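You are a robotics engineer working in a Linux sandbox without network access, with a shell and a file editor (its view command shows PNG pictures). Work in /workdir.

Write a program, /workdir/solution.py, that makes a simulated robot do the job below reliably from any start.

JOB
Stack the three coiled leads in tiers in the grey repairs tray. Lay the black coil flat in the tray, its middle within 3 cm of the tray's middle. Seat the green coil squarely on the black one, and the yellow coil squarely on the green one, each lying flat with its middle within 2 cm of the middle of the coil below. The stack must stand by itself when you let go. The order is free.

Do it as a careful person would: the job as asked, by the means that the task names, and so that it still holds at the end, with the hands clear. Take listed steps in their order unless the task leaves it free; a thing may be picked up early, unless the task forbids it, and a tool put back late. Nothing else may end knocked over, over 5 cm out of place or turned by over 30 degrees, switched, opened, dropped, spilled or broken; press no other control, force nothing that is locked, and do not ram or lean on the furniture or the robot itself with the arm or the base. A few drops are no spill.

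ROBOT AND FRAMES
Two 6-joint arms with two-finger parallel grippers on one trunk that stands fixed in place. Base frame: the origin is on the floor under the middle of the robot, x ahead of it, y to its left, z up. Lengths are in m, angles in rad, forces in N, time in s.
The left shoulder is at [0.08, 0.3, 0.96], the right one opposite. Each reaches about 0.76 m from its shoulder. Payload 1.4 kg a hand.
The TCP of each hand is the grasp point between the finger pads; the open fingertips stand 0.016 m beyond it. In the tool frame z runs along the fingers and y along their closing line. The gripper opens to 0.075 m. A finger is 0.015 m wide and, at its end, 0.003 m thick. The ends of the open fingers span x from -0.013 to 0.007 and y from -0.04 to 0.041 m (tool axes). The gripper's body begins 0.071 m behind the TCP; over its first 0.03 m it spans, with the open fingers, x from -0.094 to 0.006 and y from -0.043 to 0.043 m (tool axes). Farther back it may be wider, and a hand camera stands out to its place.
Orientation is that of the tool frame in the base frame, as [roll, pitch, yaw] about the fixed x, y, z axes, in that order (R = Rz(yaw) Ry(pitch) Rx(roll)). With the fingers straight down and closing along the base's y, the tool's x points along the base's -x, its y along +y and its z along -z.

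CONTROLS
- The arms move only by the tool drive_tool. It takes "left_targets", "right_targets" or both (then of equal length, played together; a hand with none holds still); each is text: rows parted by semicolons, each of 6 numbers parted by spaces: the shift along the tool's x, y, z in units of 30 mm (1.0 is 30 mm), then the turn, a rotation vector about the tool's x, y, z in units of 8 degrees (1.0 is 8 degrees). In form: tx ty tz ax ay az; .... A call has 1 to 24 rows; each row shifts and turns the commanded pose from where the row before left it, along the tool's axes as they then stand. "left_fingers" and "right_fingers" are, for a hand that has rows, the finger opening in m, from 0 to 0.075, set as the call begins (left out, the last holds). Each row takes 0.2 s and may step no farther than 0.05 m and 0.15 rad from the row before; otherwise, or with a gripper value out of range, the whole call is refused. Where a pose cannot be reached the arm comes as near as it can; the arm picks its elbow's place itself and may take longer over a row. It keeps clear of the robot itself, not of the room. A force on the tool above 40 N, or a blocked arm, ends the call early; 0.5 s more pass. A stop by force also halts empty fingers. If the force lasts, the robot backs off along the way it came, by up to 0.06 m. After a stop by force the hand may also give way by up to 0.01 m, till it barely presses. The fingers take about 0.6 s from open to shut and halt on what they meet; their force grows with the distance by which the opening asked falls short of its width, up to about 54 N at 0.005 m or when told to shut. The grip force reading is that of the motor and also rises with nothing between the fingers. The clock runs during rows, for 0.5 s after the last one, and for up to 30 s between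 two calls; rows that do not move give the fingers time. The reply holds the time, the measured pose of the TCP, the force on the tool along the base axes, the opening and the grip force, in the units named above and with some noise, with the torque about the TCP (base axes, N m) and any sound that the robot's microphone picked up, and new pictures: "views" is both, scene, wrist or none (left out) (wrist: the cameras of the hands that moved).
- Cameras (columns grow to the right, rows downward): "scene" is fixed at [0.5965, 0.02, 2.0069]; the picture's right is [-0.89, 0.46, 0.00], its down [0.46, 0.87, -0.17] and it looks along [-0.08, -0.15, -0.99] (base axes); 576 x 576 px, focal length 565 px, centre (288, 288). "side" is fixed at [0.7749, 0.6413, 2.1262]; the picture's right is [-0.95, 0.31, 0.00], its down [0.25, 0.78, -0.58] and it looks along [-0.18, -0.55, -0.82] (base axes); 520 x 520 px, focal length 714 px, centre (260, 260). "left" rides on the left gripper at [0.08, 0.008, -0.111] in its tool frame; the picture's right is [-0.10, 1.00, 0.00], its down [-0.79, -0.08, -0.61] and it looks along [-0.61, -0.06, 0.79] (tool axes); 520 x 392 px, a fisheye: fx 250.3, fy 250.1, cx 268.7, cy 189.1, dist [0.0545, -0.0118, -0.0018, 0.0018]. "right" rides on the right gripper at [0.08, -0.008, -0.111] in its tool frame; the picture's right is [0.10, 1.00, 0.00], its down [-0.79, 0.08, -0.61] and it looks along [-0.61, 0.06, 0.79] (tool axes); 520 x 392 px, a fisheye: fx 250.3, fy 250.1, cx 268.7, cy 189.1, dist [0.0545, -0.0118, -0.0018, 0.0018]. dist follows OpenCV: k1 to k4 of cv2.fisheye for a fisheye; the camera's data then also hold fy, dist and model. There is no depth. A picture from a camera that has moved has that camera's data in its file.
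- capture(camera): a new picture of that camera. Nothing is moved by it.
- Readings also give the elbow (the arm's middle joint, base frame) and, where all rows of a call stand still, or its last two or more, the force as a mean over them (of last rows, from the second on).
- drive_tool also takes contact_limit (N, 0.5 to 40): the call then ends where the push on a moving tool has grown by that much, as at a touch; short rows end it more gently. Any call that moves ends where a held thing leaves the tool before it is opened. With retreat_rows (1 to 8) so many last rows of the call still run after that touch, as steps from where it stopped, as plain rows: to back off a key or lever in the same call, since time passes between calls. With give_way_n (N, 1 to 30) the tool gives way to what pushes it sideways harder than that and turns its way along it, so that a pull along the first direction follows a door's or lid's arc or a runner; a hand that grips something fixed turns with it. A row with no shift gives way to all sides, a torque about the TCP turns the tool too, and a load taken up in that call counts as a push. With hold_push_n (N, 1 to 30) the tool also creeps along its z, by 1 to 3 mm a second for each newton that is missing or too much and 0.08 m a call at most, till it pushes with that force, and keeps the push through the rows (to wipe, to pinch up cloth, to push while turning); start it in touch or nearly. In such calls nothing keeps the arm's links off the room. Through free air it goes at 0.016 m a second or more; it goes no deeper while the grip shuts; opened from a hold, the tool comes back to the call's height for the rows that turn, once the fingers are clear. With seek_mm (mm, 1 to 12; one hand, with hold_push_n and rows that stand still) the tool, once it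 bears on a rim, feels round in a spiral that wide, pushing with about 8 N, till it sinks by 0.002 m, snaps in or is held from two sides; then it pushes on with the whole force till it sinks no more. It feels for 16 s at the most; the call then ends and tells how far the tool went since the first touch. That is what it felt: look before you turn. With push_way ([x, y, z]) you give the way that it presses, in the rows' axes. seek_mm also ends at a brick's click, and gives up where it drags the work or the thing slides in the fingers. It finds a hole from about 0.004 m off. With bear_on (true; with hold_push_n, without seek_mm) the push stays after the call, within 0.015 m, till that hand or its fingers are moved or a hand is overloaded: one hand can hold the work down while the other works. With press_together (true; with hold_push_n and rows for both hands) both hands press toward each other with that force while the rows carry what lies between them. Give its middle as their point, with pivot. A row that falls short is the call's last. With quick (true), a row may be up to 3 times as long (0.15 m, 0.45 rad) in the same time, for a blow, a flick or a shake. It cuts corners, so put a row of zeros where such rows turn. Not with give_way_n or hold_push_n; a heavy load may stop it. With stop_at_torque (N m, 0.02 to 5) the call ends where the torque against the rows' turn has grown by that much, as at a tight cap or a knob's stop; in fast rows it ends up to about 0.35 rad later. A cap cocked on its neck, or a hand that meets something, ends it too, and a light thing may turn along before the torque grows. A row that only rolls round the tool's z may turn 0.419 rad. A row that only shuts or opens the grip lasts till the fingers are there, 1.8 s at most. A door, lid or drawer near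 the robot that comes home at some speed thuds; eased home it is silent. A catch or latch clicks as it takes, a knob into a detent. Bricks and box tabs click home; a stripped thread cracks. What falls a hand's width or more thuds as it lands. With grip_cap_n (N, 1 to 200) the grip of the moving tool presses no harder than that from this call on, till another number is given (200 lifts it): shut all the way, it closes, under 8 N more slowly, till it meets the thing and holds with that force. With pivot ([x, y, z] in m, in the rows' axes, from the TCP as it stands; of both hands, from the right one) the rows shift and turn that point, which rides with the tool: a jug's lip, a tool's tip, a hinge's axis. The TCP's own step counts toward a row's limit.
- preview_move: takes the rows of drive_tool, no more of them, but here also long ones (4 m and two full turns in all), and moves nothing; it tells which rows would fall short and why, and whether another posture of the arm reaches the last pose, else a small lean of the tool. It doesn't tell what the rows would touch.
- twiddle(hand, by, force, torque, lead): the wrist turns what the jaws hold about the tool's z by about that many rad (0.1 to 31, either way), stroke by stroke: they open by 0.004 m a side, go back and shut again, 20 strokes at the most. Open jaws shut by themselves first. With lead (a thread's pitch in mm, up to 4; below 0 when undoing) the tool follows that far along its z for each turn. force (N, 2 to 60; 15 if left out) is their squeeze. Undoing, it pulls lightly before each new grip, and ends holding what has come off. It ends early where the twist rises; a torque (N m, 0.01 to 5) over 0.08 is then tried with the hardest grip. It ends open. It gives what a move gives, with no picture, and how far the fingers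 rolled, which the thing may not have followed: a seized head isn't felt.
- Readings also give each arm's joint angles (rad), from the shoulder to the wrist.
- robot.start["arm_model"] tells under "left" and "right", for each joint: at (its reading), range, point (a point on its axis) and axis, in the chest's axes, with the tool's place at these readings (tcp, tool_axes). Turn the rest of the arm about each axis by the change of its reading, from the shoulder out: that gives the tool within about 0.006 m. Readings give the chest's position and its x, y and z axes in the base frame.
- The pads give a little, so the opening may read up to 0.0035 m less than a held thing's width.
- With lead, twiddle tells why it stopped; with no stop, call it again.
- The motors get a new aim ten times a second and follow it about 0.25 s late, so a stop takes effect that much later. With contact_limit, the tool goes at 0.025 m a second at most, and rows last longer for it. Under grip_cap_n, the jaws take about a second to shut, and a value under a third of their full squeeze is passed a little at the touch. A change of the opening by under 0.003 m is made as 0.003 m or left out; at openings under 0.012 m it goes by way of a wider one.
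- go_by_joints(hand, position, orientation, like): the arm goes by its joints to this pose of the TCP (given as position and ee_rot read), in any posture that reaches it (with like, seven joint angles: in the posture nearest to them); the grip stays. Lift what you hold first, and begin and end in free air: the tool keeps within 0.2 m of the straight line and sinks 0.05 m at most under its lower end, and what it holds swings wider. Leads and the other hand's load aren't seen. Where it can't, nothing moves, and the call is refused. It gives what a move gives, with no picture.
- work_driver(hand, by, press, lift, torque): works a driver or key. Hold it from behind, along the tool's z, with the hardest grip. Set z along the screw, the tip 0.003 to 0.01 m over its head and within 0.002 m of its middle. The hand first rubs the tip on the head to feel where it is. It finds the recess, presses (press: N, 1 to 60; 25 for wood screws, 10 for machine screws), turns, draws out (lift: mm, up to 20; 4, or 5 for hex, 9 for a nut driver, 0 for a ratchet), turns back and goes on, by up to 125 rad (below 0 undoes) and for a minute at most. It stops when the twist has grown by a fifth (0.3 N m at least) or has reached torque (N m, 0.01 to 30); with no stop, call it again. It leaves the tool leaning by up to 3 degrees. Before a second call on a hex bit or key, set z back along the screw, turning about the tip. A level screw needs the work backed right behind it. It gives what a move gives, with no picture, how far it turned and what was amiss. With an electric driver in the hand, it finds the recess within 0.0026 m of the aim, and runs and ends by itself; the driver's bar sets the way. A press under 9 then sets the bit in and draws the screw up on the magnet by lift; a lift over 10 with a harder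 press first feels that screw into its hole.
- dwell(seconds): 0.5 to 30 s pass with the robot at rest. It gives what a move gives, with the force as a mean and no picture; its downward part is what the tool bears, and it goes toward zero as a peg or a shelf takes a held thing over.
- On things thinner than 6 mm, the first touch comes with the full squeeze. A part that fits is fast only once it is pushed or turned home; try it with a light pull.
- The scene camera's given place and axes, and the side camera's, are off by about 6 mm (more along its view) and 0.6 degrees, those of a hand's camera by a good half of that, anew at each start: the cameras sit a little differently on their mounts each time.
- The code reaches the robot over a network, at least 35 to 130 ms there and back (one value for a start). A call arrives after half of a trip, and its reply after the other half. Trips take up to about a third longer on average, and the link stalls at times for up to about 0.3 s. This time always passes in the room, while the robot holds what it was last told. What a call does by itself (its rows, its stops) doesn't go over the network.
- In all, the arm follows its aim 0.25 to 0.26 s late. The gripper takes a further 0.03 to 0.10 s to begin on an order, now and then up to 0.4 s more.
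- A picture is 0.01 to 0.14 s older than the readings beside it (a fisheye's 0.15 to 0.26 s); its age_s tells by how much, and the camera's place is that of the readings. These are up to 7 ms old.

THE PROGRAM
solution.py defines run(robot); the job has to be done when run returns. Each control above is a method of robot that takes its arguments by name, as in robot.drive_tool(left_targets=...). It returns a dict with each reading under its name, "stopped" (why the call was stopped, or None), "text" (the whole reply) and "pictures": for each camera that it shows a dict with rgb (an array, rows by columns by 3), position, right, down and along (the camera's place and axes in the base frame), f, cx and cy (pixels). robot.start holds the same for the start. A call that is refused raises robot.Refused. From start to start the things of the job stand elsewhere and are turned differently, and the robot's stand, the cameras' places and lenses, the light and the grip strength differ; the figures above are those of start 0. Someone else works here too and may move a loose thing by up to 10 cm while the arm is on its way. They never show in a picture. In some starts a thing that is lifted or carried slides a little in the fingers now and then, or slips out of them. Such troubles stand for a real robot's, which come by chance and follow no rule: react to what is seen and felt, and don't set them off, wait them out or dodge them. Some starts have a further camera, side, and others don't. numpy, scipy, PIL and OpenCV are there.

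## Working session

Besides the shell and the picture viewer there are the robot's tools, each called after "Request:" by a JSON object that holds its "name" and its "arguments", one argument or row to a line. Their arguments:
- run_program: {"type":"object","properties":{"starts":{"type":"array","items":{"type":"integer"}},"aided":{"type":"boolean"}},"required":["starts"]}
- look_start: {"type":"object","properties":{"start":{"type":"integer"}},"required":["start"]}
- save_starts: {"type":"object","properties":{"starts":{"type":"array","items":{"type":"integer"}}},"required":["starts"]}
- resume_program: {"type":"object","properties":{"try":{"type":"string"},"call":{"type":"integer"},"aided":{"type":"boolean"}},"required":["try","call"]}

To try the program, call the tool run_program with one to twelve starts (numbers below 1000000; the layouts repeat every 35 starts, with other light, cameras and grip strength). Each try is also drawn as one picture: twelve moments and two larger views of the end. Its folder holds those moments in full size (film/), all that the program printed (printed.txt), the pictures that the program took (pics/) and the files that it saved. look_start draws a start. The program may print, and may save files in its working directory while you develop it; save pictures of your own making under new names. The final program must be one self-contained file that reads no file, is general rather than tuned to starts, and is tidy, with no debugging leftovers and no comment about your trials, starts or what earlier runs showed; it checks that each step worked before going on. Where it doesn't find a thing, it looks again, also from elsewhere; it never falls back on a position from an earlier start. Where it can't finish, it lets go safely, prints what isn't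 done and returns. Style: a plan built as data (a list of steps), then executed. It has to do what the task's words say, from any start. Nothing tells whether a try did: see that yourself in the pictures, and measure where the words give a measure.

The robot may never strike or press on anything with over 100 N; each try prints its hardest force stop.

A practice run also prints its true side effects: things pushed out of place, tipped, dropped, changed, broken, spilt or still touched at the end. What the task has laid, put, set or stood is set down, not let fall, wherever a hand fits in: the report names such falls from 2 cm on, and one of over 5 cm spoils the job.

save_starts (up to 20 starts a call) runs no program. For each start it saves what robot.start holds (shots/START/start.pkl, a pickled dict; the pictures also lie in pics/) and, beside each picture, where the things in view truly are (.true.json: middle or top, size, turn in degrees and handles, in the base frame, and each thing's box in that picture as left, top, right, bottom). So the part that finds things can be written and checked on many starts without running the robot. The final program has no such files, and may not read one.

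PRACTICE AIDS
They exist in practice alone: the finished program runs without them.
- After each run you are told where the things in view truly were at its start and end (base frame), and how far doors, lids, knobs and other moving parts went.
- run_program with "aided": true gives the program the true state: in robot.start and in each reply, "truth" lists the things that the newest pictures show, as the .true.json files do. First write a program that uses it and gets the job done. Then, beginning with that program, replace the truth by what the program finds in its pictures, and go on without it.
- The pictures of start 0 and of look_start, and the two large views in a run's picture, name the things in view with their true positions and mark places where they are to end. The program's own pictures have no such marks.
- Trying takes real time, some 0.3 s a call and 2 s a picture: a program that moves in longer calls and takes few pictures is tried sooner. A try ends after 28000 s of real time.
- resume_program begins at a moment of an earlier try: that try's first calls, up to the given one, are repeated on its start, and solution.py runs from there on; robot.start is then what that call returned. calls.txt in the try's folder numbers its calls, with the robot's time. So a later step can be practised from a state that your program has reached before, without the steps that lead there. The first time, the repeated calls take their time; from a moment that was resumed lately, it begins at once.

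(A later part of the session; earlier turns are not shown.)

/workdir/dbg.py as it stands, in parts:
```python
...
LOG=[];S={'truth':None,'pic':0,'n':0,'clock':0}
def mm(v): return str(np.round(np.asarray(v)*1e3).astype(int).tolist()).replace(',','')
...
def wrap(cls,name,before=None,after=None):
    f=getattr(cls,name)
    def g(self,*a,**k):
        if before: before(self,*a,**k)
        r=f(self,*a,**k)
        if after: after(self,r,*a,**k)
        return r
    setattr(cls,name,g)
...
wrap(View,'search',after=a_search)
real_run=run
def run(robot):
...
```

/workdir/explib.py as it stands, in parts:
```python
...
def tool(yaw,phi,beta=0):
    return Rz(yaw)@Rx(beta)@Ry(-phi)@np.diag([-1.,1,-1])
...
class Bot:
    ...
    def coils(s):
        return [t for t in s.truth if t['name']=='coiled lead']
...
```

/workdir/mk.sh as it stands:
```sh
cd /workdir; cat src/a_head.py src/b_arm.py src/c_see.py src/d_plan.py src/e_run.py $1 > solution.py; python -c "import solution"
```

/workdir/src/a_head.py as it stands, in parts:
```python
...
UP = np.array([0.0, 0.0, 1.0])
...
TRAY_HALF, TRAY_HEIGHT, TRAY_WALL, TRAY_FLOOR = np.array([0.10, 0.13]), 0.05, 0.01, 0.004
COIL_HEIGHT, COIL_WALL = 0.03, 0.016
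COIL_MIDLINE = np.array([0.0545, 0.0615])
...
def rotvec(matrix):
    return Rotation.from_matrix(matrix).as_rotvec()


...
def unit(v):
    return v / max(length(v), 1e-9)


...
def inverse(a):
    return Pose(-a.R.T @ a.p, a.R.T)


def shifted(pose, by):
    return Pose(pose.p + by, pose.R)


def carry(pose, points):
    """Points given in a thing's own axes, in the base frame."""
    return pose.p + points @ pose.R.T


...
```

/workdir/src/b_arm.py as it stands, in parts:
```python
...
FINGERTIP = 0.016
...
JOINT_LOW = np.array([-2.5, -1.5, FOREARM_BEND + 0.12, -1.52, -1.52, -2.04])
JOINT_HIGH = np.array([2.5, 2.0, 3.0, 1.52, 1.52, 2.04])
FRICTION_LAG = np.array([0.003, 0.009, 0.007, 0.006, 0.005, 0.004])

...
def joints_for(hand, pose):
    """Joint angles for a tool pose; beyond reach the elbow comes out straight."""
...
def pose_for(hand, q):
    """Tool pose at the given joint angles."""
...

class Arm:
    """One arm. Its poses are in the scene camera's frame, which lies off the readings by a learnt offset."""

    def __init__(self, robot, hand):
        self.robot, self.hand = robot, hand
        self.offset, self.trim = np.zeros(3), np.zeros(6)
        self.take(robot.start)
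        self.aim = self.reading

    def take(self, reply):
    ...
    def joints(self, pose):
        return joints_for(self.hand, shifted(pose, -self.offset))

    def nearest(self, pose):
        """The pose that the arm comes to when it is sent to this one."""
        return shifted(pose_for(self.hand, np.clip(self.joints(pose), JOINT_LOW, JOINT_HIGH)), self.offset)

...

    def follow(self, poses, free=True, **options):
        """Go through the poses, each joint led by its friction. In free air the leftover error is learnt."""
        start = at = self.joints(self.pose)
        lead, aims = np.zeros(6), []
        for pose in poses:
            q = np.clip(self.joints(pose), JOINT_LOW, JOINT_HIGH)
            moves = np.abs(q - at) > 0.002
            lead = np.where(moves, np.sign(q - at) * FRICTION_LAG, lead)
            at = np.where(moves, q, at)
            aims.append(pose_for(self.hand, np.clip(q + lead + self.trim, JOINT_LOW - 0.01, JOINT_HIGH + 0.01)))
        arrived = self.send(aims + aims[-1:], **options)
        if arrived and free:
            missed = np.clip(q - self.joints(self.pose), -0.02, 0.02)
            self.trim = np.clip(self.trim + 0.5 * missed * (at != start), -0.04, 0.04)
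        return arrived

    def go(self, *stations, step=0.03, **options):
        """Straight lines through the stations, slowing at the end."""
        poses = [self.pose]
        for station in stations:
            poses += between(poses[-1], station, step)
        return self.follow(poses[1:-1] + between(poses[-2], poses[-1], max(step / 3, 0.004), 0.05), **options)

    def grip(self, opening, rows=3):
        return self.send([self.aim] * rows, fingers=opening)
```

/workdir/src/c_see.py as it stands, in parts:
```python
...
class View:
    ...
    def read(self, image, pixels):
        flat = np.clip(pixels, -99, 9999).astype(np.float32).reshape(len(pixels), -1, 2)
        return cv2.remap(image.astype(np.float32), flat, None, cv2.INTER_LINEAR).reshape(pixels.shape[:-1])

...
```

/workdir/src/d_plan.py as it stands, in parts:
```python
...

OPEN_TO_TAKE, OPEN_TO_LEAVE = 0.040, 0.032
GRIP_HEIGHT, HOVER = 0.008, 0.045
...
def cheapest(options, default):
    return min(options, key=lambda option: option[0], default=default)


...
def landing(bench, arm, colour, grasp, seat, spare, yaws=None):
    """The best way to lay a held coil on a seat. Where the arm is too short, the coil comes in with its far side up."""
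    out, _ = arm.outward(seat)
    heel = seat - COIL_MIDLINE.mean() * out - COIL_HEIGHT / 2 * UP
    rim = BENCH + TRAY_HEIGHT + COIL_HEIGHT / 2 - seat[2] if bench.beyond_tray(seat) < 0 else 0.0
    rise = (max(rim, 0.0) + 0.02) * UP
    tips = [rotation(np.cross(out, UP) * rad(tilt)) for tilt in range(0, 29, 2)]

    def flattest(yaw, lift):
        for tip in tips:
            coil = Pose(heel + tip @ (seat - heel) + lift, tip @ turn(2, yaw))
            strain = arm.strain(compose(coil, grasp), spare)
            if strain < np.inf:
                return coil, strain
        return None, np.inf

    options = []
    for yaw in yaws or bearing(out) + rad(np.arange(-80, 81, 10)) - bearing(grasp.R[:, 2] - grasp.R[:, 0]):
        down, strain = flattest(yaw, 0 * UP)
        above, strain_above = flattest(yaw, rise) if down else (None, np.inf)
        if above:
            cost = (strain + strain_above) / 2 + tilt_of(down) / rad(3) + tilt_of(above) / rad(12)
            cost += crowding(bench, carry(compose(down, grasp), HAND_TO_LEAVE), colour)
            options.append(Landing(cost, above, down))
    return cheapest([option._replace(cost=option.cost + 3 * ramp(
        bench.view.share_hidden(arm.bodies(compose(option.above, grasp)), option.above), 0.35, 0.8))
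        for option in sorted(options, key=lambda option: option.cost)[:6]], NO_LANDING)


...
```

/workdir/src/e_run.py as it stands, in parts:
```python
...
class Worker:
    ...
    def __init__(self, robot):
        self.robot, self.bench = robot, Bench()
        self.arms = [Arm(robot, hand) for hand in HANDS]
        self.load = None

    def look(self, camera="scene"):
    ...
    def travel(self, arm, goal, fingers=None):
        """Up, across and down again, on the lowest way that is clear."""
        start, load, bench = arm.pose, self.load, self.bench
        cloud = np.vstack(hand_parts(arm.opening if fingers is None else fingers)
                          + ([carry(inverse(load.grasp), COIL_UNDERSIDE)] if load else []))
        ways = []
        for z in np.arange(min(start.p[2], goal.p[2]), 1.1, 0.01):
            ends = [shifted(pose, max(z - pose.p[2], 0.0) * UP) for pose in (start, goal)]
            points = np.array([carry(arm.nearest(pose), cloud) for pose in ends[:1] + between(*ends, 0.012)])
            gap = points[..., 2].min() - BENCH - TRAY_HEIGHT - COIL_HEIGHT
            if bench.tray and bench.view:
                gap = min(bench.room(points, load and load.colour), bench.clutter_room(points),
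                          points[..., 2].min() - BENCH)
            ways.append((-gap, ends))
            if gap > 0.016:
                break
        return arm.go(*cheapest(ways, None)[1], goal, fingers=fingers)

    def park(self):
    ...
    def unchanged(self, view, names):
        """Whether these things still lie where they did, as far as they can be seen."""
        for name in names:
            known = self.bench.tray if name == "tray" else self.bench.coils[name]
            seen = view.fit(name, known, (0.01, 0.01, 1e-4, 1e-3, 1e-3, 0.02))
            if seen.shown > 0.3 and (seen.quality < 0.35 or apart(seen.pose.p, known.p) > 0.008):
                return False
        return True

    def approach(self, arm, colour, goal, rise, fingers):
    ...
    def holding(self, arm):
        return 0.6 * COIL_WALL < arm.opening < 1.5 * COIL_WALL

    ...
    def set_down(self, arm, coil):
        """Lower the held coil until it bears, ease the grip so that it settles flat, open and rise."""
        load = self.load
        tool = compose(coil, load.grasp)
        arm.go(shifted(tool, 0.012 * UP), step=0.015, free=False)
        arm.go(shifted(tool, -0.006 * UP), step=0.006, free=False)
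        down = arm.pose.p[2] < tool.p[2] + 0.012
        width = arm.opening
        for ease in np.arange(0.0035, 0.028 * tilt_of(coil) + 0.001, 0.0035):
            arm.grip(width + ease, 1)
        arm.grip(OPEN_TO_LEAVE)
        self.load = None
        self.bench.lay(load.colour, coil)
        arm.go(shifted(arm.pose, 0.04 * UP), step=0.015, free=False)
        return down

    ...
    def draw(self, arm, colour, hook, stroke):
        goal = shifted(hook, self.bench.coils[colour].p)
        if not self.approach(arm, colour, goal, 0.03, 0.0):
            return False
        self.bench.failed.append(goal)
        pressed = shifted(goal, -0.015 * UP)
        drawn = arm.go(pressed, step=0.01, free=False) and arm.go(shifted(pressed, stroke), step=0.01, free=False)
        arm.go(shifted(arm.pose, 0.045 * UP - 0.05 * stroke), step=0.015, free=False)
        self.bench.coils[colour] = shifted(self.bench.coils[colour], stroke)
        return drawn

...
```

View /workdir/v/t.png

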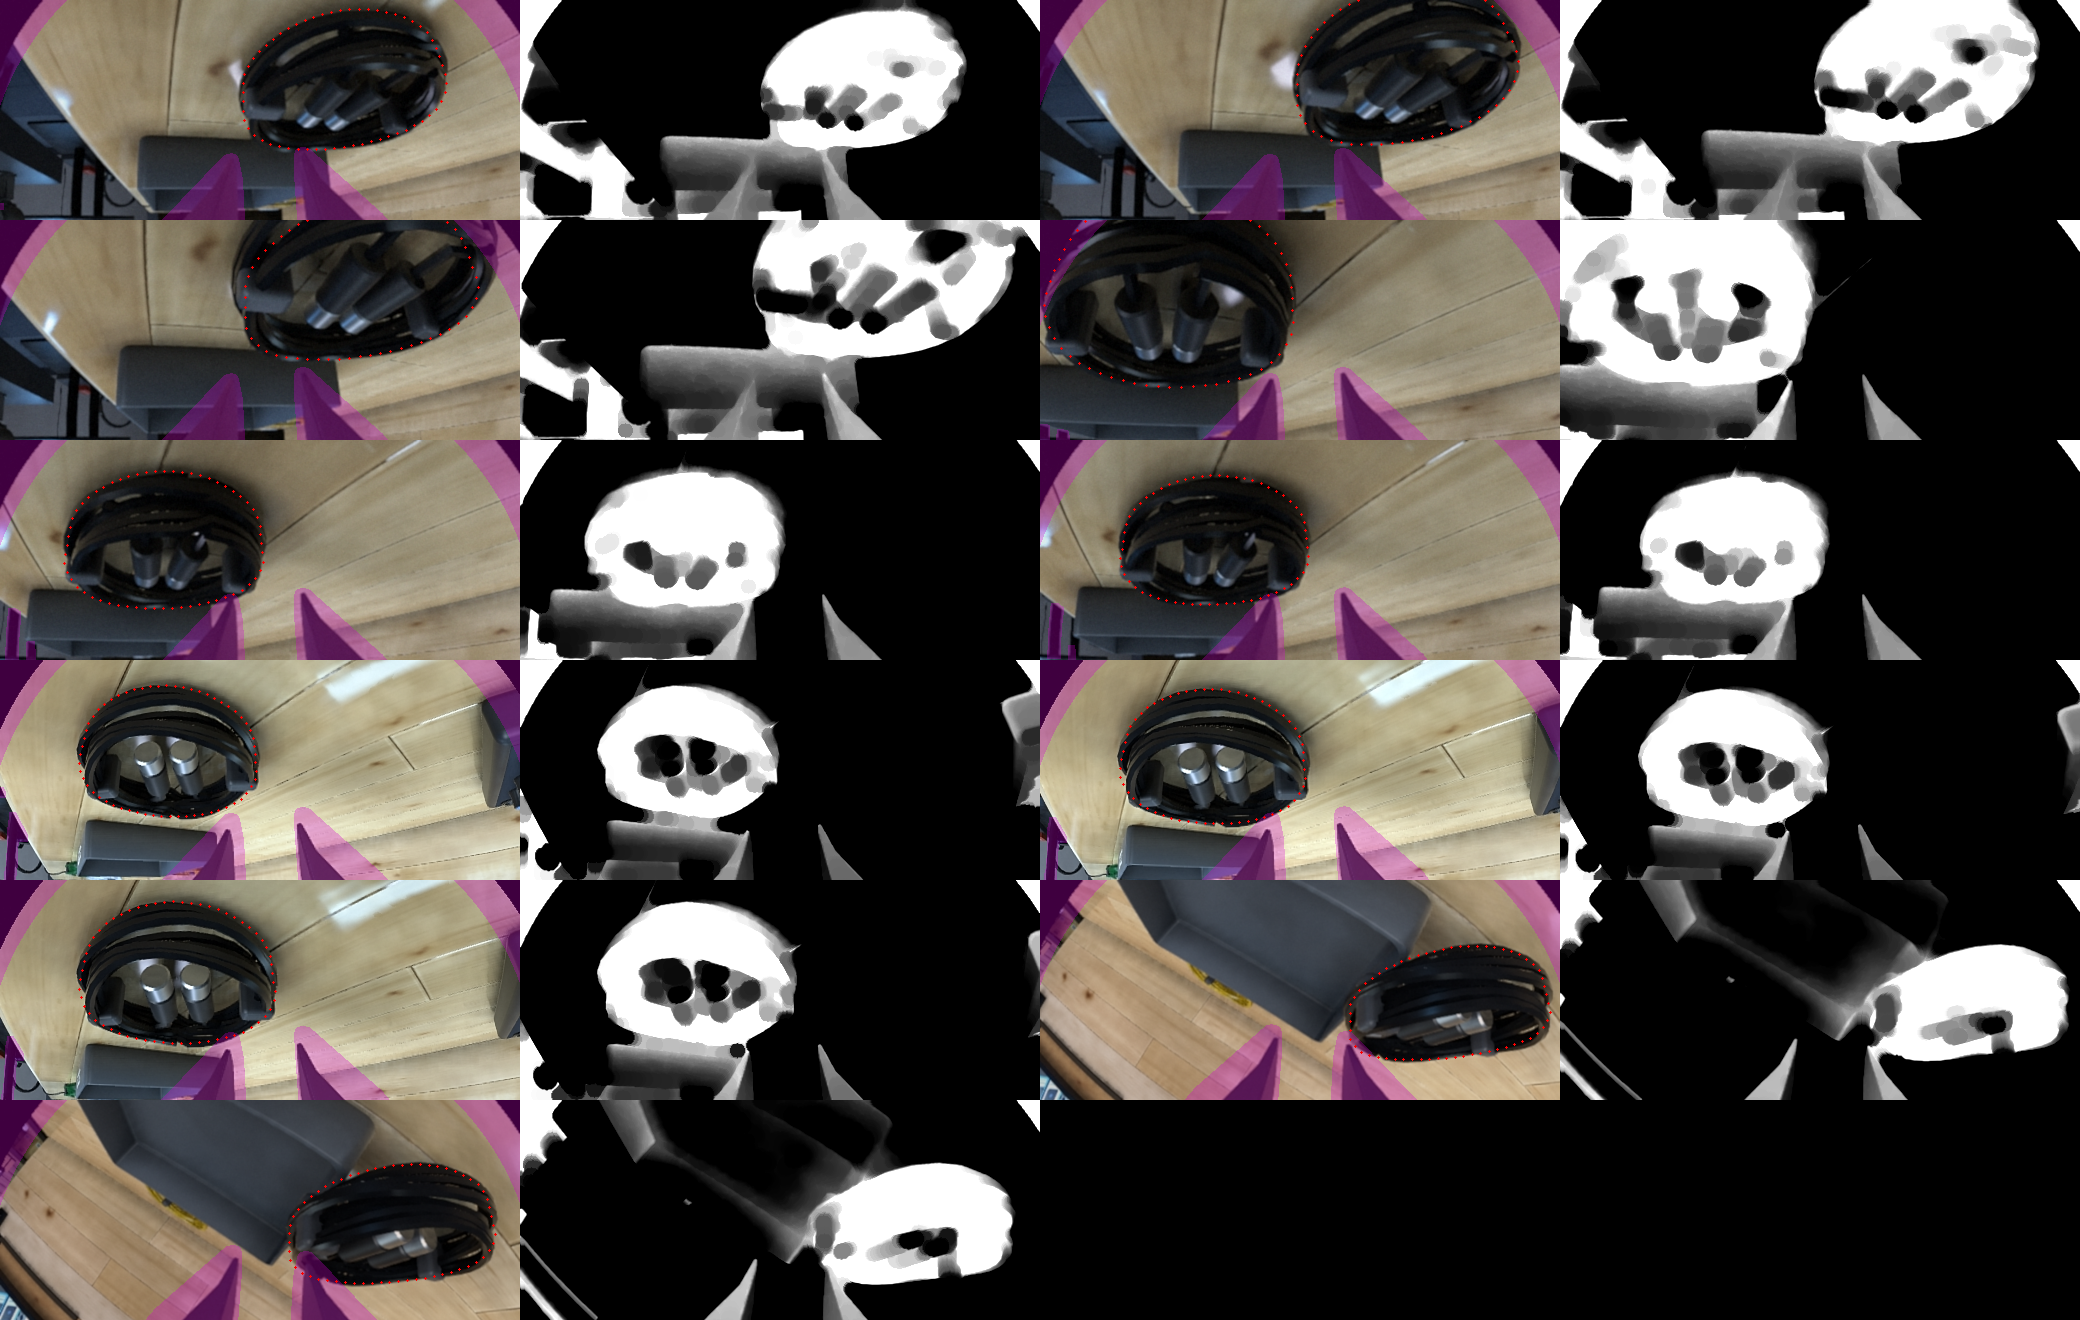

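```bash
cd /workdir; python - <<'E'
s=open('src/b_arm.py').read()
s=s.replace('''FRICTION_LAG = ''','''STIFFNESS = np.array([80.0, 80.0, 80.0, 15.0, 10.0, 10.0])
FRICTION_LAG = ''')
s=s.replace('''class Arm:
''','''def yielding(hand, q, point, force):
    """How far the soft joints give way to a force that acts on a point of the tool."""
    here = carry(pose_for(hand, q), point)
    return np.array([force @ (carry(pose_for(hand, q + nudge), point) - here) for nudge in 1e-4 * np.eye(6)]) / 1e-4 / STIFFNESS


class Arm:
''')
s=s.replace('''    def follow(self, poses, free=True, **options):
        """Go through the poses, each joint led by its friction. In free air the leftover error is learnt."""''','''    def follow(self, poses, free=True, **options):
        """Go through the poses, each joint led by its friction and its burden. In free air the rest is learnt."""''')
s=s.replace('''        lead, aims = np.zeros(6), []
        for pose in poses:
''','''        lead, aims = np.zeros(6), []
        for k, pose in enumerate(poses, 1):
''')
s=s.replace('''            aims.append(pose_for(self.hand, np.clip(q + lead + self.trim, JOINT_LOW - 0.01, JOINT_HIGH + 0.01)))
''','''            wanted = -yielding(self.hand, q, *self.burden) if self.burden else np.zeros(6)
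            self.brace = self.brace + (wanted - self.brace) / max(min(4, len(poses)) - k + 1, 1)
            aim = np.clip(q + lead + self.brace + self.trim, JOINT_LOW - 0.06, JOINT_HIGH + 0.02)
            aims.append(pose_for(self.hand, aim))
''')
s=s.replace('''        self.offset, self.trim = np.zeros(3), np.zeros(6)
''','''        self.offset, self.trim, self.brace = np.zeros(3), np.zeros(6), np.zeros(6)
        self.burden = None
''')
s=s.replace('''                self.aim = self.reading
                return False''','''                self.aim, self.brace = self.reading, np.zeros(6)
                return False''')
open('src/b_arm.py','w').write(s)

s=open('src/a_head.py').read()
s=s.replace("COIL_HEIGHT, COIL_WALL = 0.03, 0.016","COIL_HEIGHT, COIL_WALL, COIL_WEIGHT = 0.03, 0.016, 1.7")
open('src/a_head.py','w').write(s)

s=open('src/d_plan.py').read()
s=s.replace("OPEN_TO_TAKE, OPEN_TO_LEAVE = 0.040, 0.032","OPEN_TO_TAKE, OPEN_TO_LEAVE = 0.042, 0.035")
s=s.replace("rise = (max(rim, 0.0) + 0.02) * UP","rise = (max(rim, 0.0) + 0.025) * UP")
open('src/d_plan.py','w').write(s)

s=open('src/e_run.py').read()
s=s.replace('''            if gap > 0.016:
                break
        return arm.go(*cheapest(ways, None)[1], goal, fingers=fingers)
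''','''            if gap > (0.028 if load else 0.018):
                break
        up, over = cheapest(ways, None)[1]
        for _ in range(3 if load else 0):
            if arm.pose.p[2] < arm.nearest(up).p[2] - 0.006 and not arm.go(up, step=0.02):
                return False
        return arm.go(up, over, goal, fingers=fingers)
''')
s=s.replace('''                    return True
                arm.grip(OPEN_TO_LEAVE)''','''                    arm.burden = inverse(grasp).p, -COIL_WEIGHT * UP
                    return True
                arm.grip(OPEN_TO_LEAVE)''')
s=s.replace("return 0.6 * COIL_WALL < arm.opening < 1.5 * COIL_WALL","return 0.6 * COIL_WALL < arm.opening < 1.8 * COIL_WALL")
s=s.replace('''        arm.go(shifted(tool, -0.006 * UP), step=0.006, free=False)
''','''        arm.burden = None
        arm.go(shifted(tool, -0.004 * UP), step=0.004, free=False)
''')
s=s.replace('''            self.load = None
            self.bench.coils.pop''','''            self.load = arm.burden = None
            self.bench.coils.pop''')
s=s.replace('''        pressed = shifted(goal, -0.015 * UP)
        drawn = arm.go(pressed, step=0.01, free=False) and arm.go(shifted(pressed, stroke), step=0.01, free=False)
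''','''        drawn = arm.go(goal, step=0.01, free=False)
        arm.burden = FINGERTIP * UP, 4.0 * UP
        drawn = drawn and arm.follow([goal] * 4, free=False)
        arm.burden = FINGERTIP * UP, 4.0 * UP - 4.0 * unit(stroke)
        drawn = drawn and arm.go(shifted(goal, stroke), step=0.01, free=False)
        arm.burden = None
''')
open('src/e_run.py','w').write(s)
s=open('dbg.py').read()
s=s.replace("real_run=run","""def b_follow(arm,poses,free=True,**k): S['pre']=(arm.trim.copy(),arm.joints(arm.pose))
def a_follow(arm,r,poses,free=True,**k):
    q=np.clip(arm.joints(poses[-1]),JOINT_LOW,JOINT_HIGH)
    LOG.append(('follow',S['n'],arm.hand,free,r,q,joints_for(arm.hand,arm.aim),joints_for(arm.hand,arm.reading),S['pre'],arm.brace.copy(),arm.burden,np.array([arm.joints(p) for p in poses])))
    if arm.burden and arm.burden[1][2]>0: print('     press err',mm(arm.pose.p-poses[-1].p),np.degrees(rotvec(arm.pose.R@poses[-1].R.T)).round(),'aim',mm(arm.aim.p-arm.reading.p),'F',S['rep'][arm.hand+'_force'])
wrap(Arm,'follow',b_follow,a_follow)
real_run=run""")
open('dbg.py','w').write(s)
E
sh mk.sh dbg.py; cat > show.sh <<'E'
cd /workdir; pat=$1; shift; for r in "$@"; do for d in runs/$r; do echo "== $d"; grep -v '^$' $d/printed.txt | grep -E "$pat" | cut -c1-${W:-250}; done; done
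E
```

```text
(no output)
```

Request:
{"name": "run_program", "arguments": {
  "starts": [0,5,3,9],
  "aided": true
}}

```text
start 0: the program ran to its end; ended at 130 s after 70 calls; force stops 0; side effects: none; picture: runs/011_start0/film.png
truly, at the start (base frame, m): coiled lead middle [0.558, 0.142, 0.915], turned -176.0 degrees; repairs tray top [0.533, -0.1, 0.904], turned -90.0 degrees; coiled lead middle [0.491, -0.32, 0.915], turned -101.0 degrees; coiled lead middle [0.772, -0.352, 0.915], turned 140.0 degrees; offcut of cable middle [0.438, -0.553, 0.883]; repairs tray middle [0.533, -0.1, 0.925], turned -90.0 degrees; channel four level knob middle [0.616, 0.419, 0.944], turned to 110.0 degrees (shut 0.0, open 270.0); channel three level knob middle [0.616, 0.469, 0.944], turned to 160.0 degrees (shut 0.0, open 270.0); channel four bass knob middle [0.659, 0.419, 0.944], turned to 70.0 degrees (shut 0.0, open 270.0); channel two level knob middle [0.616, 0.519, 0.944], turned to 135.0 degrees (shut 0.0, open 270.0); channel three bass knob middle [0.659, 0.469, 0.944], turned to 110.0 degrees (shut 0.0, open 270.0); channel one level knob middle [0.616, 0.569, 0.944], turned to 70.0 degrees (shut 0.0, open 270.0); channel four treble knob middle [0.702, 0.419, 0.944], turned to 135.0 degrees (shut 0.0, open 270.0); small mixer middle [0.678, 0.494, 0.917], turned -90.0 degrees; channel two bass knob middle [0.659, 0.519, 0.944], turned to 160.0 degrees (shut 0.0, open 270.0); case lid middle [0.182, -0.667, 1.06], turned to 0.0 degrees (shut 0.0, open 88.0)
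truly, at the end (base frame, m): coiled lead middle [0.529, -0.095, 0.919], turned -153.0 degrees; repairs tray top [0.537, -0.099, 0.904], turned -90.0 degrees; coiled lead middle [0.526, -0.098, 0.95], turned -132.0 degrees; coiled lead middle [0.525, -0.099, 0.98], turned 155.0 degrees; offcut of cable middle [0.438, -0.553, 0.883]; case lid middle [0.182, -0.667, 1.06], turned to 0.0 degrees (shut 0.0, open 88.0); repairs tray middle [0.537, -0.099, 0.925], turned -90.0 degrees; channel four level knob middle [0.616, 0.419, 0.944], turned to 110.0 degrees (shut 0.0, open 270.0)
truly, parts that move: channel four level knob turns from 0 (shut) to 270 (open) degrees: 110 at the start, 110 to 110 on the way, 110 at the end; channel three level knob turns from 0 (shut) to 270 (open) degrees: 160 at the start, 160 to 160 on the way, 160 at the end; channel four bass knob turns from 0 (shut) to 270 (open) degrees: 70 at the start, 70 to 70 on the way, 70 at the end; channel two level knob turns from 0 (shut) to 270 (open) degrees: 135 at the start, 135 to 135 on the way, 135 at the end; channel three bass knob turns from 0 (shut) to 270 (open) degrees: 110 at the start, 110 to 110 on the way, 110 at the end; channel one level knob turns from 0 (shut) to 270 (open) degrees: 70 at the start, 70 to 70 on the way, 70 at the end; channel four treble knob turns from 0 (shut) to 270 (open) degrees: 135 at the start, 135 to 135 on the way, 135 at the end; channel two bass knob turns from 0 (shut) to 270 (open) degrees: 160 at the start, 160 to 160 on the way, 160 at the end

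start 5: the program ran to its end; ended at 190 s after 97 calls; force stops 0; side effects: none; picture: runs/011_start5/film.png
truly, at the start (base frame, m): coiled lead middle [0.511, 0.267, 0.915], turned 33.0 degrees; repairs tray top [0.57, -0.041, 0.904], turned -90.0 degrees; coiled lead middle [0.503, -0.342, 0.915], turned -17.0 degrees; coiled lead middle [0.797, -0.287, 0.915], turned 137.0 degrees; offcut of cable middle [0.438, -0.603, 0.883]; repairs tray middle [0.57, -0.041, 0.925], turned -90.0 degrees; channel four level knob middle [0.653, 0.477, 0.944], turned to 110.0 degrees (shut 0.0, open 270.0); channel three level knob middle [0.653, 0.527, 0.944], turned to 160.0 degrees (shut 0.0, open 270.0); channel four bass knob middle [0.696, 0.477, 0.944], turned to 70.0 degrees (shut 0.0, open 270.0); channel two level knob middle [0.653, 0.577, 0.944], turned to 135.0 degrees (shut 0.0, open 270.0)
truly, at the end (base frame, m): coiled lead middle [0.574, -0.046, 0.919], turned 80.0 degrees; repairs tray top [0.573, -0.043, 0.904], turned -90.0 degrees; coiled lead middle [0.573, -0.047, 0.95], turned -80.0 degrees; coiled lead middle [0.571, -0.048, 0.98], turned 170.0 degrees; offcut of cable middle [0.438, -0.603, 0.883]; case lid middle [0.182, -0.717, 1.06], turned to 0.0 degrees (shut 0.0, open 88.0)
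truly, parts that move: channel four level knob turns from 0 (shut) to 270 (open) degrees: 110 at the start, 110 to 110 on the way, 110 at the end; channel three level knob turns from 0 (shut) to 270 (open) degrees: 160 at the start, 160 to 160 on the way, 160 at the end; channel four bass knob turns from 0 (shut) to 270 (open) degrees: 70 at the start, 70 to 70 on the way, 70 at the end; channel two level knob turns from 0 (shut) to 270 (open) degrees: 135 at the start, 135 to 135 on the way, 135 at the end; channel four treble knob turns from 0 (shut) to 270 (open) degrees: 135 at the start, 135 to 135 on the way, 135 at the end; channel three bass knob turns from 0 (shut) to 270 (open) degrees: 110 at the start, 110 to 110 on the way, 110 at the end; channel three treble knob turns from 0 (shut) to 270 (open) degrees: 70 at the start, 70 to 70 on the way, 70 at the end; channel four input slides from 0 (shut) to 0 (open) mm: -0 at the start, -0 to -0 on the way, -0 at the end

start 3: the program ran to its end; ended at 114 s after 65 calls; force stops 0; side effects: none; picture: runs/011_start3/film.png
truly, at the start (base frame, m): coiled lead middle [0.604, 0.345, 0.915], turned -35.0 degrees; repairs tray top [0.57, 0.022, 0.904], turned -90.0 degrees; coiled lead middle [0.523, -0.304, 0.915], turned -168.0 degrees; coiled lead middle [0.809, -0.284, 0.915], turned 44.0 degrees; offcut of cable middle [0.438, -0.553, 0.883]; repairs tray middle [0.57, 0.022, 0.925], turned -90.0 degrees; case lid middle [0.182, -0.667, 1.06], turned to 0.0 degrees (shut 0.0, open 88.0); channel four level knob middle [0.653, 0.541, 0.944], turned to 110.0 degrees (shut 0.0, open 270.0)
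truly, at the end (base frame, m): coiled lead middle [0.574, 0.023, 0.919], turned -8.0 degrees; repairs tray top [0.573, 0.023, 0.904], turned -90.0 degrees; coiled lead middle [0.572, 0.026, 0.95], turned 156.0 degrees; coiled lead middle [0.571, 0.024, 0.98], turned 70.0 degrees; offcut of cable middle [0.438, -0.553, 0.883]; case lid middle [0.182, -0.667, 1.06], turned to 0.0 degrees (shut 0.0, open 88.0)
truly, parts that move: case lid turns from 0 (shut) to 88 (open) degrees: 0 at the start, 0 to 0 on the way, 0 at the end; channel four level knob turns from 0 (shut) to 270 (open) degrees: 110 at the start, 110 to 110 on the way, 110 at the end; channel four bass knob turns from 0 (shut) to 270 (open) degrees: 70 at the start, 70 to 70 on the way, 70 at the end; channel four treble knob turns from 0 (shut) to 270 (open) degrees: 135 at the start, 135 to 135 on the way, 135 at the end; channel three level knob turns from 0 (shut) to 270 (open) degrees: 160 at the start, 160 to 160 on the way, 160 at the end; channel three bass knob turns from 0 (shut) to 270 (open) degrees: 110 at the start, 110 to 110 on the way, 110 at the end; channel four input slides from 0 (shut) to 0 (open) mm: -0 at the start, -0 to -0 on the way, -0 at the end; channel three treble knob turns from 0 (shut) to 270 (open) degrees: 70 at the start, 70 to 70 on the way, 70 at the end

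start 9: the program ran to its end; ended at 241 s after 129 calls; force stops 1, the hardest at 40 N; side effects: none; picture: runs/011_start9/film.png
truly, at the start (base frame, m): coiled lead middle [0.56, 0.273, 0.915], turned -45.0 degrees; repairs tray top [0.588, 0.0, 0.904], turned -90.0 degrees; coiled lead middle [0.448, -0.24, 0.915], turned -114.0 degrees; coiled lead middle [0.802, -0.353, 0.915], turned -179.0 degrees; case lid middle [0.132, -0.567, 1.06], turned to 0.0 degrees (shut 0.0, open 88.0); rear case latch middle [0.221, -0.576, 1.174], turned to -0.0 degrees (shut 0.0, open 80.0); offcut of cable middle [0.388, -0.453, 0.883]; microphone case middle [0.149, -0.646, 1.074], turned -168.0 degrees; front case latch middle [0.054, -0.612, 1.174], turned to -0.0 degrees (shut 0.0, open 80.0); foil pack middle [0.21, -0.655, 0.715], turned -80.0 degrees; headphone stand middle [0.1, -0.816, 1.056], turned -22.0 degrees; headphones middle [0.1, -0.816, 1.074], turned -22.0 degrees; manual middle [0.566, -0.62, 0.904], turned -76.0 degrees; remote control middle [0.576, -0.65, 0.915], turned -20.0 degrees; channel four level knob middle [0.671, 0.519, 0.944], turned to 110.0 degrees (shut 0.0, open 270.0)
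truly, at the end (base frame, m): coiled lead middle [0.59, 0.001, 0.919], turned -66.0 degrees; repairs tray top [0.591, 0.0, 0.904], turned -90.0 degrees; coiled lead middle [0.586, -0.004, 0.95], turned -177.0 degrees; coiled lead middle [0.78, -0.353, 0.915], turned -169.0 degrees; manual middle [0.566, -0.62, 0.904], turned -76.0 degrees; remote control middle [0.576, -0.65, 0.915], turned -20.0 degrees; offcut of cable middle [0.388, -0.453, 0.883]; repairs tray middle [0.591, 0.0, 0.925], turned -90.0 degrees
truly, parts that move: case lid turns from 0 (shut) to 88 (open) degrees: 0 at the start, 0 to 0 on the way, 0 at the end; rear case latch turns from 0 (shut) to 80 (open) degrees: -0 at the start, -0 to -0 on the way, -0 at the end; front case latch turns from 0 (shut) to 80 (open) degrees: -0 at the start, -0 to -0 on the way, -0 at the end; channel four level knob turns from 0 (shut) to 270 (open) degrees: 110 at the start, 110 to 110 on the way, 110 at the end; channel four bass knob turns from 0 (shut) to 270 (open) degrees: 70 at the start, 70 to 70 on the way, 70 at the end; channel four treble knob turns from 0 (shut) to 270 (open) degrees: 135 at the start, 135 to 135 on the way, 135 at the end; channel three level knob turns from 0 (shut) to 270 (open) degrees: 160 at the start, 160 to 160 on the way, 160 at the end; channel three bass knob turns from 0 (shut) to 270 (open) degrees: 110 at the start, 110 to 110 on the way, 110 at the end
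```

```bash
cd /workdir; ls; ls runs 2>/dev/null | tail -30; wc -l src/*.py dbg.py; cat show.sh mk.sh
```

```text
ana3.py
avg.py
col.py
dbg.py
e1.py
e2.py
e3.py
e4.py
e5.py
explib.py
kin.py
kin0.py
lib.py
mk.sh
mont.py
o1.txt
o2.txt
pics
runs
shots
show.sh
solution.py
src
start0
summ.py
t1.py
t2.py
t3.py
t4.py
t5.py
t6.py
t7.py
tile.py
v
zoom.py
zoom2.py
003_start0
004_start35
005_start12
005_start5
006_start18
007_start19
008_start3
008_start9
009_start3
010_start0
010_start5
011_start0
011_start3
011_start5
011_start9
   94 src/a_head.py
  158 src/b_arm.py
  242 src/c_see.py
  289 src/d_plan.py
  198 src/e_run.py
   60 dbg.py
 1041 total
cd /workdir; pat=$1; shift; for r in "$@"; do for d in runs/$r; do echo "== $d"; grep -v '^$' $d/printed.txt | grep -E "$pat" | cut -c1-${W:-250}; done; done
cd /workdir; cat src/a_head.py src/b_arm.py src/c_see.py src/d_plan.py src/e_run.py $1 > solution.py; python -c "import solution"
```

```bash
cd /workdir; cat src/a_head.py src/b_arm.py
```

```text
"""Stack three coiled leads in the repairs tray: black, then green, then yellow."""

from collections import namedtuple

import cv2
import numpy as np
from scipy.optimize import linprog
from scipy.spatial.transform import Rotation

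rad = np.radians
UP = np.array([0.0, 0.0, 1.0])
FLAT = np.array([1.0, 1.0, 0.0])

BENCH = 0.90
TRAY_HALF, TRAY_HEIGHT, TRAY_WALL, TRAY_FLOOR = np.array([0.10, 0.13]), 0.05, 0.01, 0.004
COIL_HEIGHT, COIL_WALL, COIL_WEIGHT = 0.03, 0.016, 1.7
COIL_MIDLINE = np.array([0.0545, 0.0615])
COIL_REACH = COIL_MIDLINE.max() + COIL_WALL / 2
COLOURS = ("black", "green", "yellow")


# ---------------------------------------------------------------- poses

Pose = namedtuple("Pose", "p R")


def turn(axis, angle):
    """Rotation matrix about the coordinate axis 0, 1 or 2."""
    c, s = np.cos(angle), np.sin(angle)
    i, j = (axis + 1) % 3, (axis + 2) % 3
    m = np.eye(3)
    m[i, i], m[i, j], m[j, i], m[j, j] = c, -s, s, c
    return m


def rotvec(matrix):
    return Rotation.from_matrix(matrix).as_rotvec()


def rotation(vector):
    return Rotation.from_rotvec(vector).as_matrix()


def length(v):
    return float(np.linalg.norm(v))


def unit(v):
    return v / max(length(v), 1e-9)


def bearing(v):
    return np.arctan2(v[1], v[0])


def apart(a, b):
    """Distance of two points as seen from above."""
    return length((a - b)[:2])


def ramp(value, zero, one):
    return np.clip((value - zero) / (one - zero), 0.0, 1.0)


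def block(xs, ys, zs):
    return np.stack(np.meshgrid(xs, ys, zs), -1).reshape(-1, 3)


def compose(a, b):
    return Pose(a.p + a.R @ b.p, a.R @ b.R)


def inverse(a):
    return Pose(-a.R.T @ a.p, a.R.T)


def shifted(pose, by):
    return Pose(pose.p + by, pose.R)


def carry(pose, points):
    """Points given in a thing's own axes, in the base frame."""
    return pose.p + points @ pose.R.T


def tilt_of(pose):
    return np.arccos(min(1.0, abs(pose.R[2, 2])))


def between(a, b, step, step_turn=0.11):
    """Poses on the straight way from pose a (left out) to pose b."""
    twist = rotvec(a.R.T @ b.R)
    n = max(1, int(np.ceil(max(length(b.p - a.p) / step, length(twist) / step_turn))))
    return [Pose(a.p + (b.p - a.p) * k / n, a.R @ rotation(twist * k / n)) for k in range(1, n + 1)]


# ---------------------------------------------------------------- arms

HANDS = ("left", "right")
ARM_BASE = {"left": np.array([0.06, 0.3, 0.96]), "right": np.array([0.06, -0.3, 0.96])}
SHOULDER_OUT, UPPER_ARM, WRIST_LINK = 0.02, 0.264, 0.074
FOREARM, FOREARM_BEND = np.hypot(0.245, 0.06), np.arctan2(0.06, 0.245)
WRIST_TO_TCP = np.array([0.044, 0.0, 0.1663])
FINGERTIP = 0.016
FINGERS_DOWN = np.diag([-1.0, 1.0, -1.0])
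TOOL_AT_ZERO = np.array([[0.0, 0.0, 1.0], [0.0, 1.0, 0.0], [-1.0, 0.0, 0.0]])
JOINT_LOW = np.array([-2.5, -1.5, FOREARM_BEND + 0.12, -1.52, -1.52, -2.04])
JOINT_HIGH = np.array([2.5, 2.0, 3.0, 1.52, 1.52, 2.04])
STIFFNESS = np.array([80.0, 80.0, 80.0, 15.0, 10.0, 10.0])
FRICTION_LAG = np.array([0.003, 0.009, 0.007, 0.006, 0.005, 0.004])


def hand_parts(opening):
    """The hand as convex clouds of points in the tool frame: two fingers, the body and the camera."""
    stations = ((FINGERTIP, -0.008, 0.003), (0.006, -0.012, 0.005), (-0.004, -0.016, 0.008), (-0.015, -0.027, 0.014),
                (-0.027, -0.039, 0.020), (-0.04, -0.052, 0.027), (-0.055, -0.067, 0.031))
    fingers = [np.vstack([block(np.linspace(back, 0.007, 3), side * (opening / 2 + np.array([0, thick])), z)
                          for z, back, thick in stations]) for side in (-1, 1)]
    body = block(np.linspace(-0.094, 0.006, 6), np.linspace(-0.048, 0.048, 5), (-0.071, -0.09, -0.11, -0.135, -0.16))
    camera = np.vstack([block((0.071, 0.088, 0.105), (-0.025, 0.0, 0.025), (-0.104, -0.121, -0.138)),
                        block((0.02, 0.037, 0.054), (-0.015, 0.015), -0.113)])
    return fingers + [body, camera]


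def joints_for(hand, pose):
    """Joint angles for a tool pose; beyond reach the elbow comes out straight."""
    w = pose.p - pose.R @ WRIST_TO_TCP - ARM_BASE[hand]
    swing = bearing(w)
    m = turn(2, -swing) @ pose.R @ TOOL_AT_ZERO.T
    pitch = np.arctan2(-m[2, 0], m[0, 0])
    x = np.hypot(w[0], w[1]) - SHOULDER_OUT - WRIST_LINK * np.cos(pitch)
    z = w[2] + WRIST_LINK * np.sin(pitch)
    cosine = (x * x + z * z - UPPER_ARM ** 2 - FOREARM ** 2) / (2 * UPPER_ARM * FOREARM)
    bend = np.arccos(min(1.0, max(-1.0, cosine)))
    lift = np.arctan2(x, z) - np.arctan2(FOREARM * np.sin(bend), UPPER_ARM + FOREARM * np.cos(bend))
    elbow = bend + FOREARM_BEND
    return np.array([swing, lift, elbow, pitch - lift - elbow + np.pi / 2,
                     np.arcsin(min(1.0, max(-1.0, m[1, 0]))), np.arctan2(-m[1, 2], m[1, 1])])


def pose_for(hand, q):
    """Tool pose at the given joint angles."""
    fore = q[1] + q[2] - FOREARM_BEND
    pitch = q[1] + q[2] + q[3] - np.pi / 2
    x = SHOULDER_OUT + UPPER_ARM * np.sin(q[1]) + FOREARM * np.sin(fore) + WRIST_LINK * np.cos(pitch)
    z = UPPER_ARM * np.cos(q[1]) + FOREARM * np.cos(fore) - WRIST_LINK * np.sin(pitch)
    R = turn(2, q[0]) @ turn(1, pitch) @ turn(2, q[4]) @ turn(0, q[5]) @ TOOL_AT_ZERO
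    return Pose(ARM_BASE[hand] + turn(2, q[0]) @ [x, 0.0, z] + R @ WRIST_TO_TCP, R)


def yielding(hand, q, point, force):
    """How far the soft joints give way to a force that acts on a point of the tool."""
    here = carry(pose_for(hand, q), point)
    return np.array([force @ (carry(pose_for(hand, q + nudge), point) - here) for nudge in 1e-4 * np.eye(6)]) / 1e-4 / STIFFNESS


class Arm:
    """One arm. Its poses are in the scene camera's frame, which lies off the readings by a learnt offset."""

    def __init__(self, robot, hand):
        self.robot, self.hand = robot, hand
        self.offset, self.trim, self.brace = np.zeros(3), np.zeros(6), np.zeros(6)
        self.burden = None
        self.take(robot.start)
        self.aim = self.reading

    def take(self, reply):
        self.reading = Pose(np.array(reply[self.hand + "_position"], float),
                            Rotation.from_euler("xyz", reply[self.hand + "_ee_rot"]).as_matrix())
        self.opening = reply[self.hand + "_grip_width"]

    @property
    def pose(self):
        return shifted(self.reading, self.offset)

    def outward(self, point):
        """The level way from the shoulder to a point, and how far that is."""
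        way = (point - self.offset - ARM_BASE[self.hand]) * FLAT
        return unit(way), length(way) - SHOULDER_OUT

    def joints(self, pose):
        return joints_for(self.hand, shifted(pose, -self.offset))

    def nearest(self, pose):
        """The pose that the arm comes to when it is sent to this one."""
        return shifted(pose_for(self.hand, np.clip(self.joints(pose), JOINT_LOW, JOINT_HIGH)), self.offset)

    def strain(self, pose, spare=0.0):
        """A cost for joints near their ends; infinite if the pose, set farther out by spare, is out of reach."""
        q = self.joints(shifted(pose, spare * self.outward(pose.p)[0]))
        slack = np.minimum(q - JOINT_LOW, JOINT_HIGH - q)
        return np.inf if slack.min() < 0 else float(np.sum(ramp(slack, 0.5, 0.0) ** 2))

    def bodies(self, pose=None):
        """Convex clouds that cover the hand and the arm's links."""
        pose = self.pose if pose is None else pose
        q, base = self.joints(pose), ARM_BASE[self.hand] + self.offset
        swing = turn(2, q[0])
        elbow = base + swing @ [SHOULDER_OUT + UPPER_ARM * np.sin(q[1]), 0.0, UPPER_ARM * np.cos(q[1])]
        wrist = pose.p - pose.R @ WRIST_TO_TCP
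        knuckle = wrist - WRIST_LINK * swing @ turn(1, q[1] + q[2] + q[3] - np.pi / 2)[:, 0]
        ball, chain = 0.04 * block((-1, 1), (-1, 1), (-1, 1)) @ swing.T, (base, elbow, knuckle, wrist)
        return ([carry(pose, part) for part in hand_parts(self.opening)]
                + [np.vstack([a + ball, b + ball]) for a, b in zip(chain, chain[1:])])

    def send(self, aims, fingers=None, **options):
        """Command a run of poses, given like the readings. False if it was stopped or fell short."""
        poses = [self.aim]
        for aim in aims:
            poses += between(poses[-1], aim, 0.048, 0.145)
        for k in range(0, len(poses) - 1, 24):
            part = poses[k:k + 25]
            rows = [np.r_[a.R.T @ (b.p - a.p) / 0.03, rotvec(a.R.T @ b.R) / rad(8)] for a, b in zip(part, part[1:])]
            options[self.hand + "_targets"] = "; ".join(" ".join("%.5f" % v for v in row) for row in rows)
            if fingers is not None:
                options[self.hand + "_fingers"] = fingers
            reply = self.robot.drive_tool(**options)
            self.take(reply)
            self.aim = part[-1]
            if reply["stopped"] or "out of reach" in reply["text"]:
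                self.aim, self.brace = self.reading, np.zeros(6)
                return False
        return True

    def follow(self, poses, free=True, **options):
        """Go through the poses, each joint led by its friction and its burden. In free air the rest is learnt."""
        start = at = self.joints(self.pose)
        lead, aims = np.zeros(6), []
        for k, pose in enumerate(poses, 1):
            q = np.clip(self.joints(pose), JOINT_LOW, JOINT_HIGH)
            moves = np.abs(q - at) > 0.002
            lead = np.where(moves, np.sign(q - at) * FRICTION_LAG, lead)
            at = np.where(moves, q, at)
            wanted = -yielding(self.hand, q, *self.burden) if self.burden else np.zeros(6)
            self.brace = self.brace + (wanted - self.brace) / max(min(4, len(poses)) - k + 1, 1)
            aim = np.clip(q + lead + self.brace + self.trim, JOINT_LOW - 0.06, JOINT_HIGH + 0.02)
            aims.append(pose_for(self.hand, aim))
        arrived = self.send(aims + aims[-1:], **options)
        if arrived and free:
            missed = np.clip(q - self.joints(self.pose), -0.02, 0.02)
            self.trim = np.clip(self.trim + 0.5 * missed * (at != start), -0.04, 0.04)
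        return arrived

    def go(self, *stations, step=0.03, **options):
        """Straight lines through the stations, slowing at the end."""
        poses = [self.pose]
        for station in stations:
            poses += between(poses[-1], station, step)
        return self.follow(poses[1:-1] + between(poses[-2], poses[-1], max(step / 3, 0.004), 0.05), **options)

    def grip(self, opening, rows=3):
        return self.send([self.aim] * rows, fingers=opening)
```

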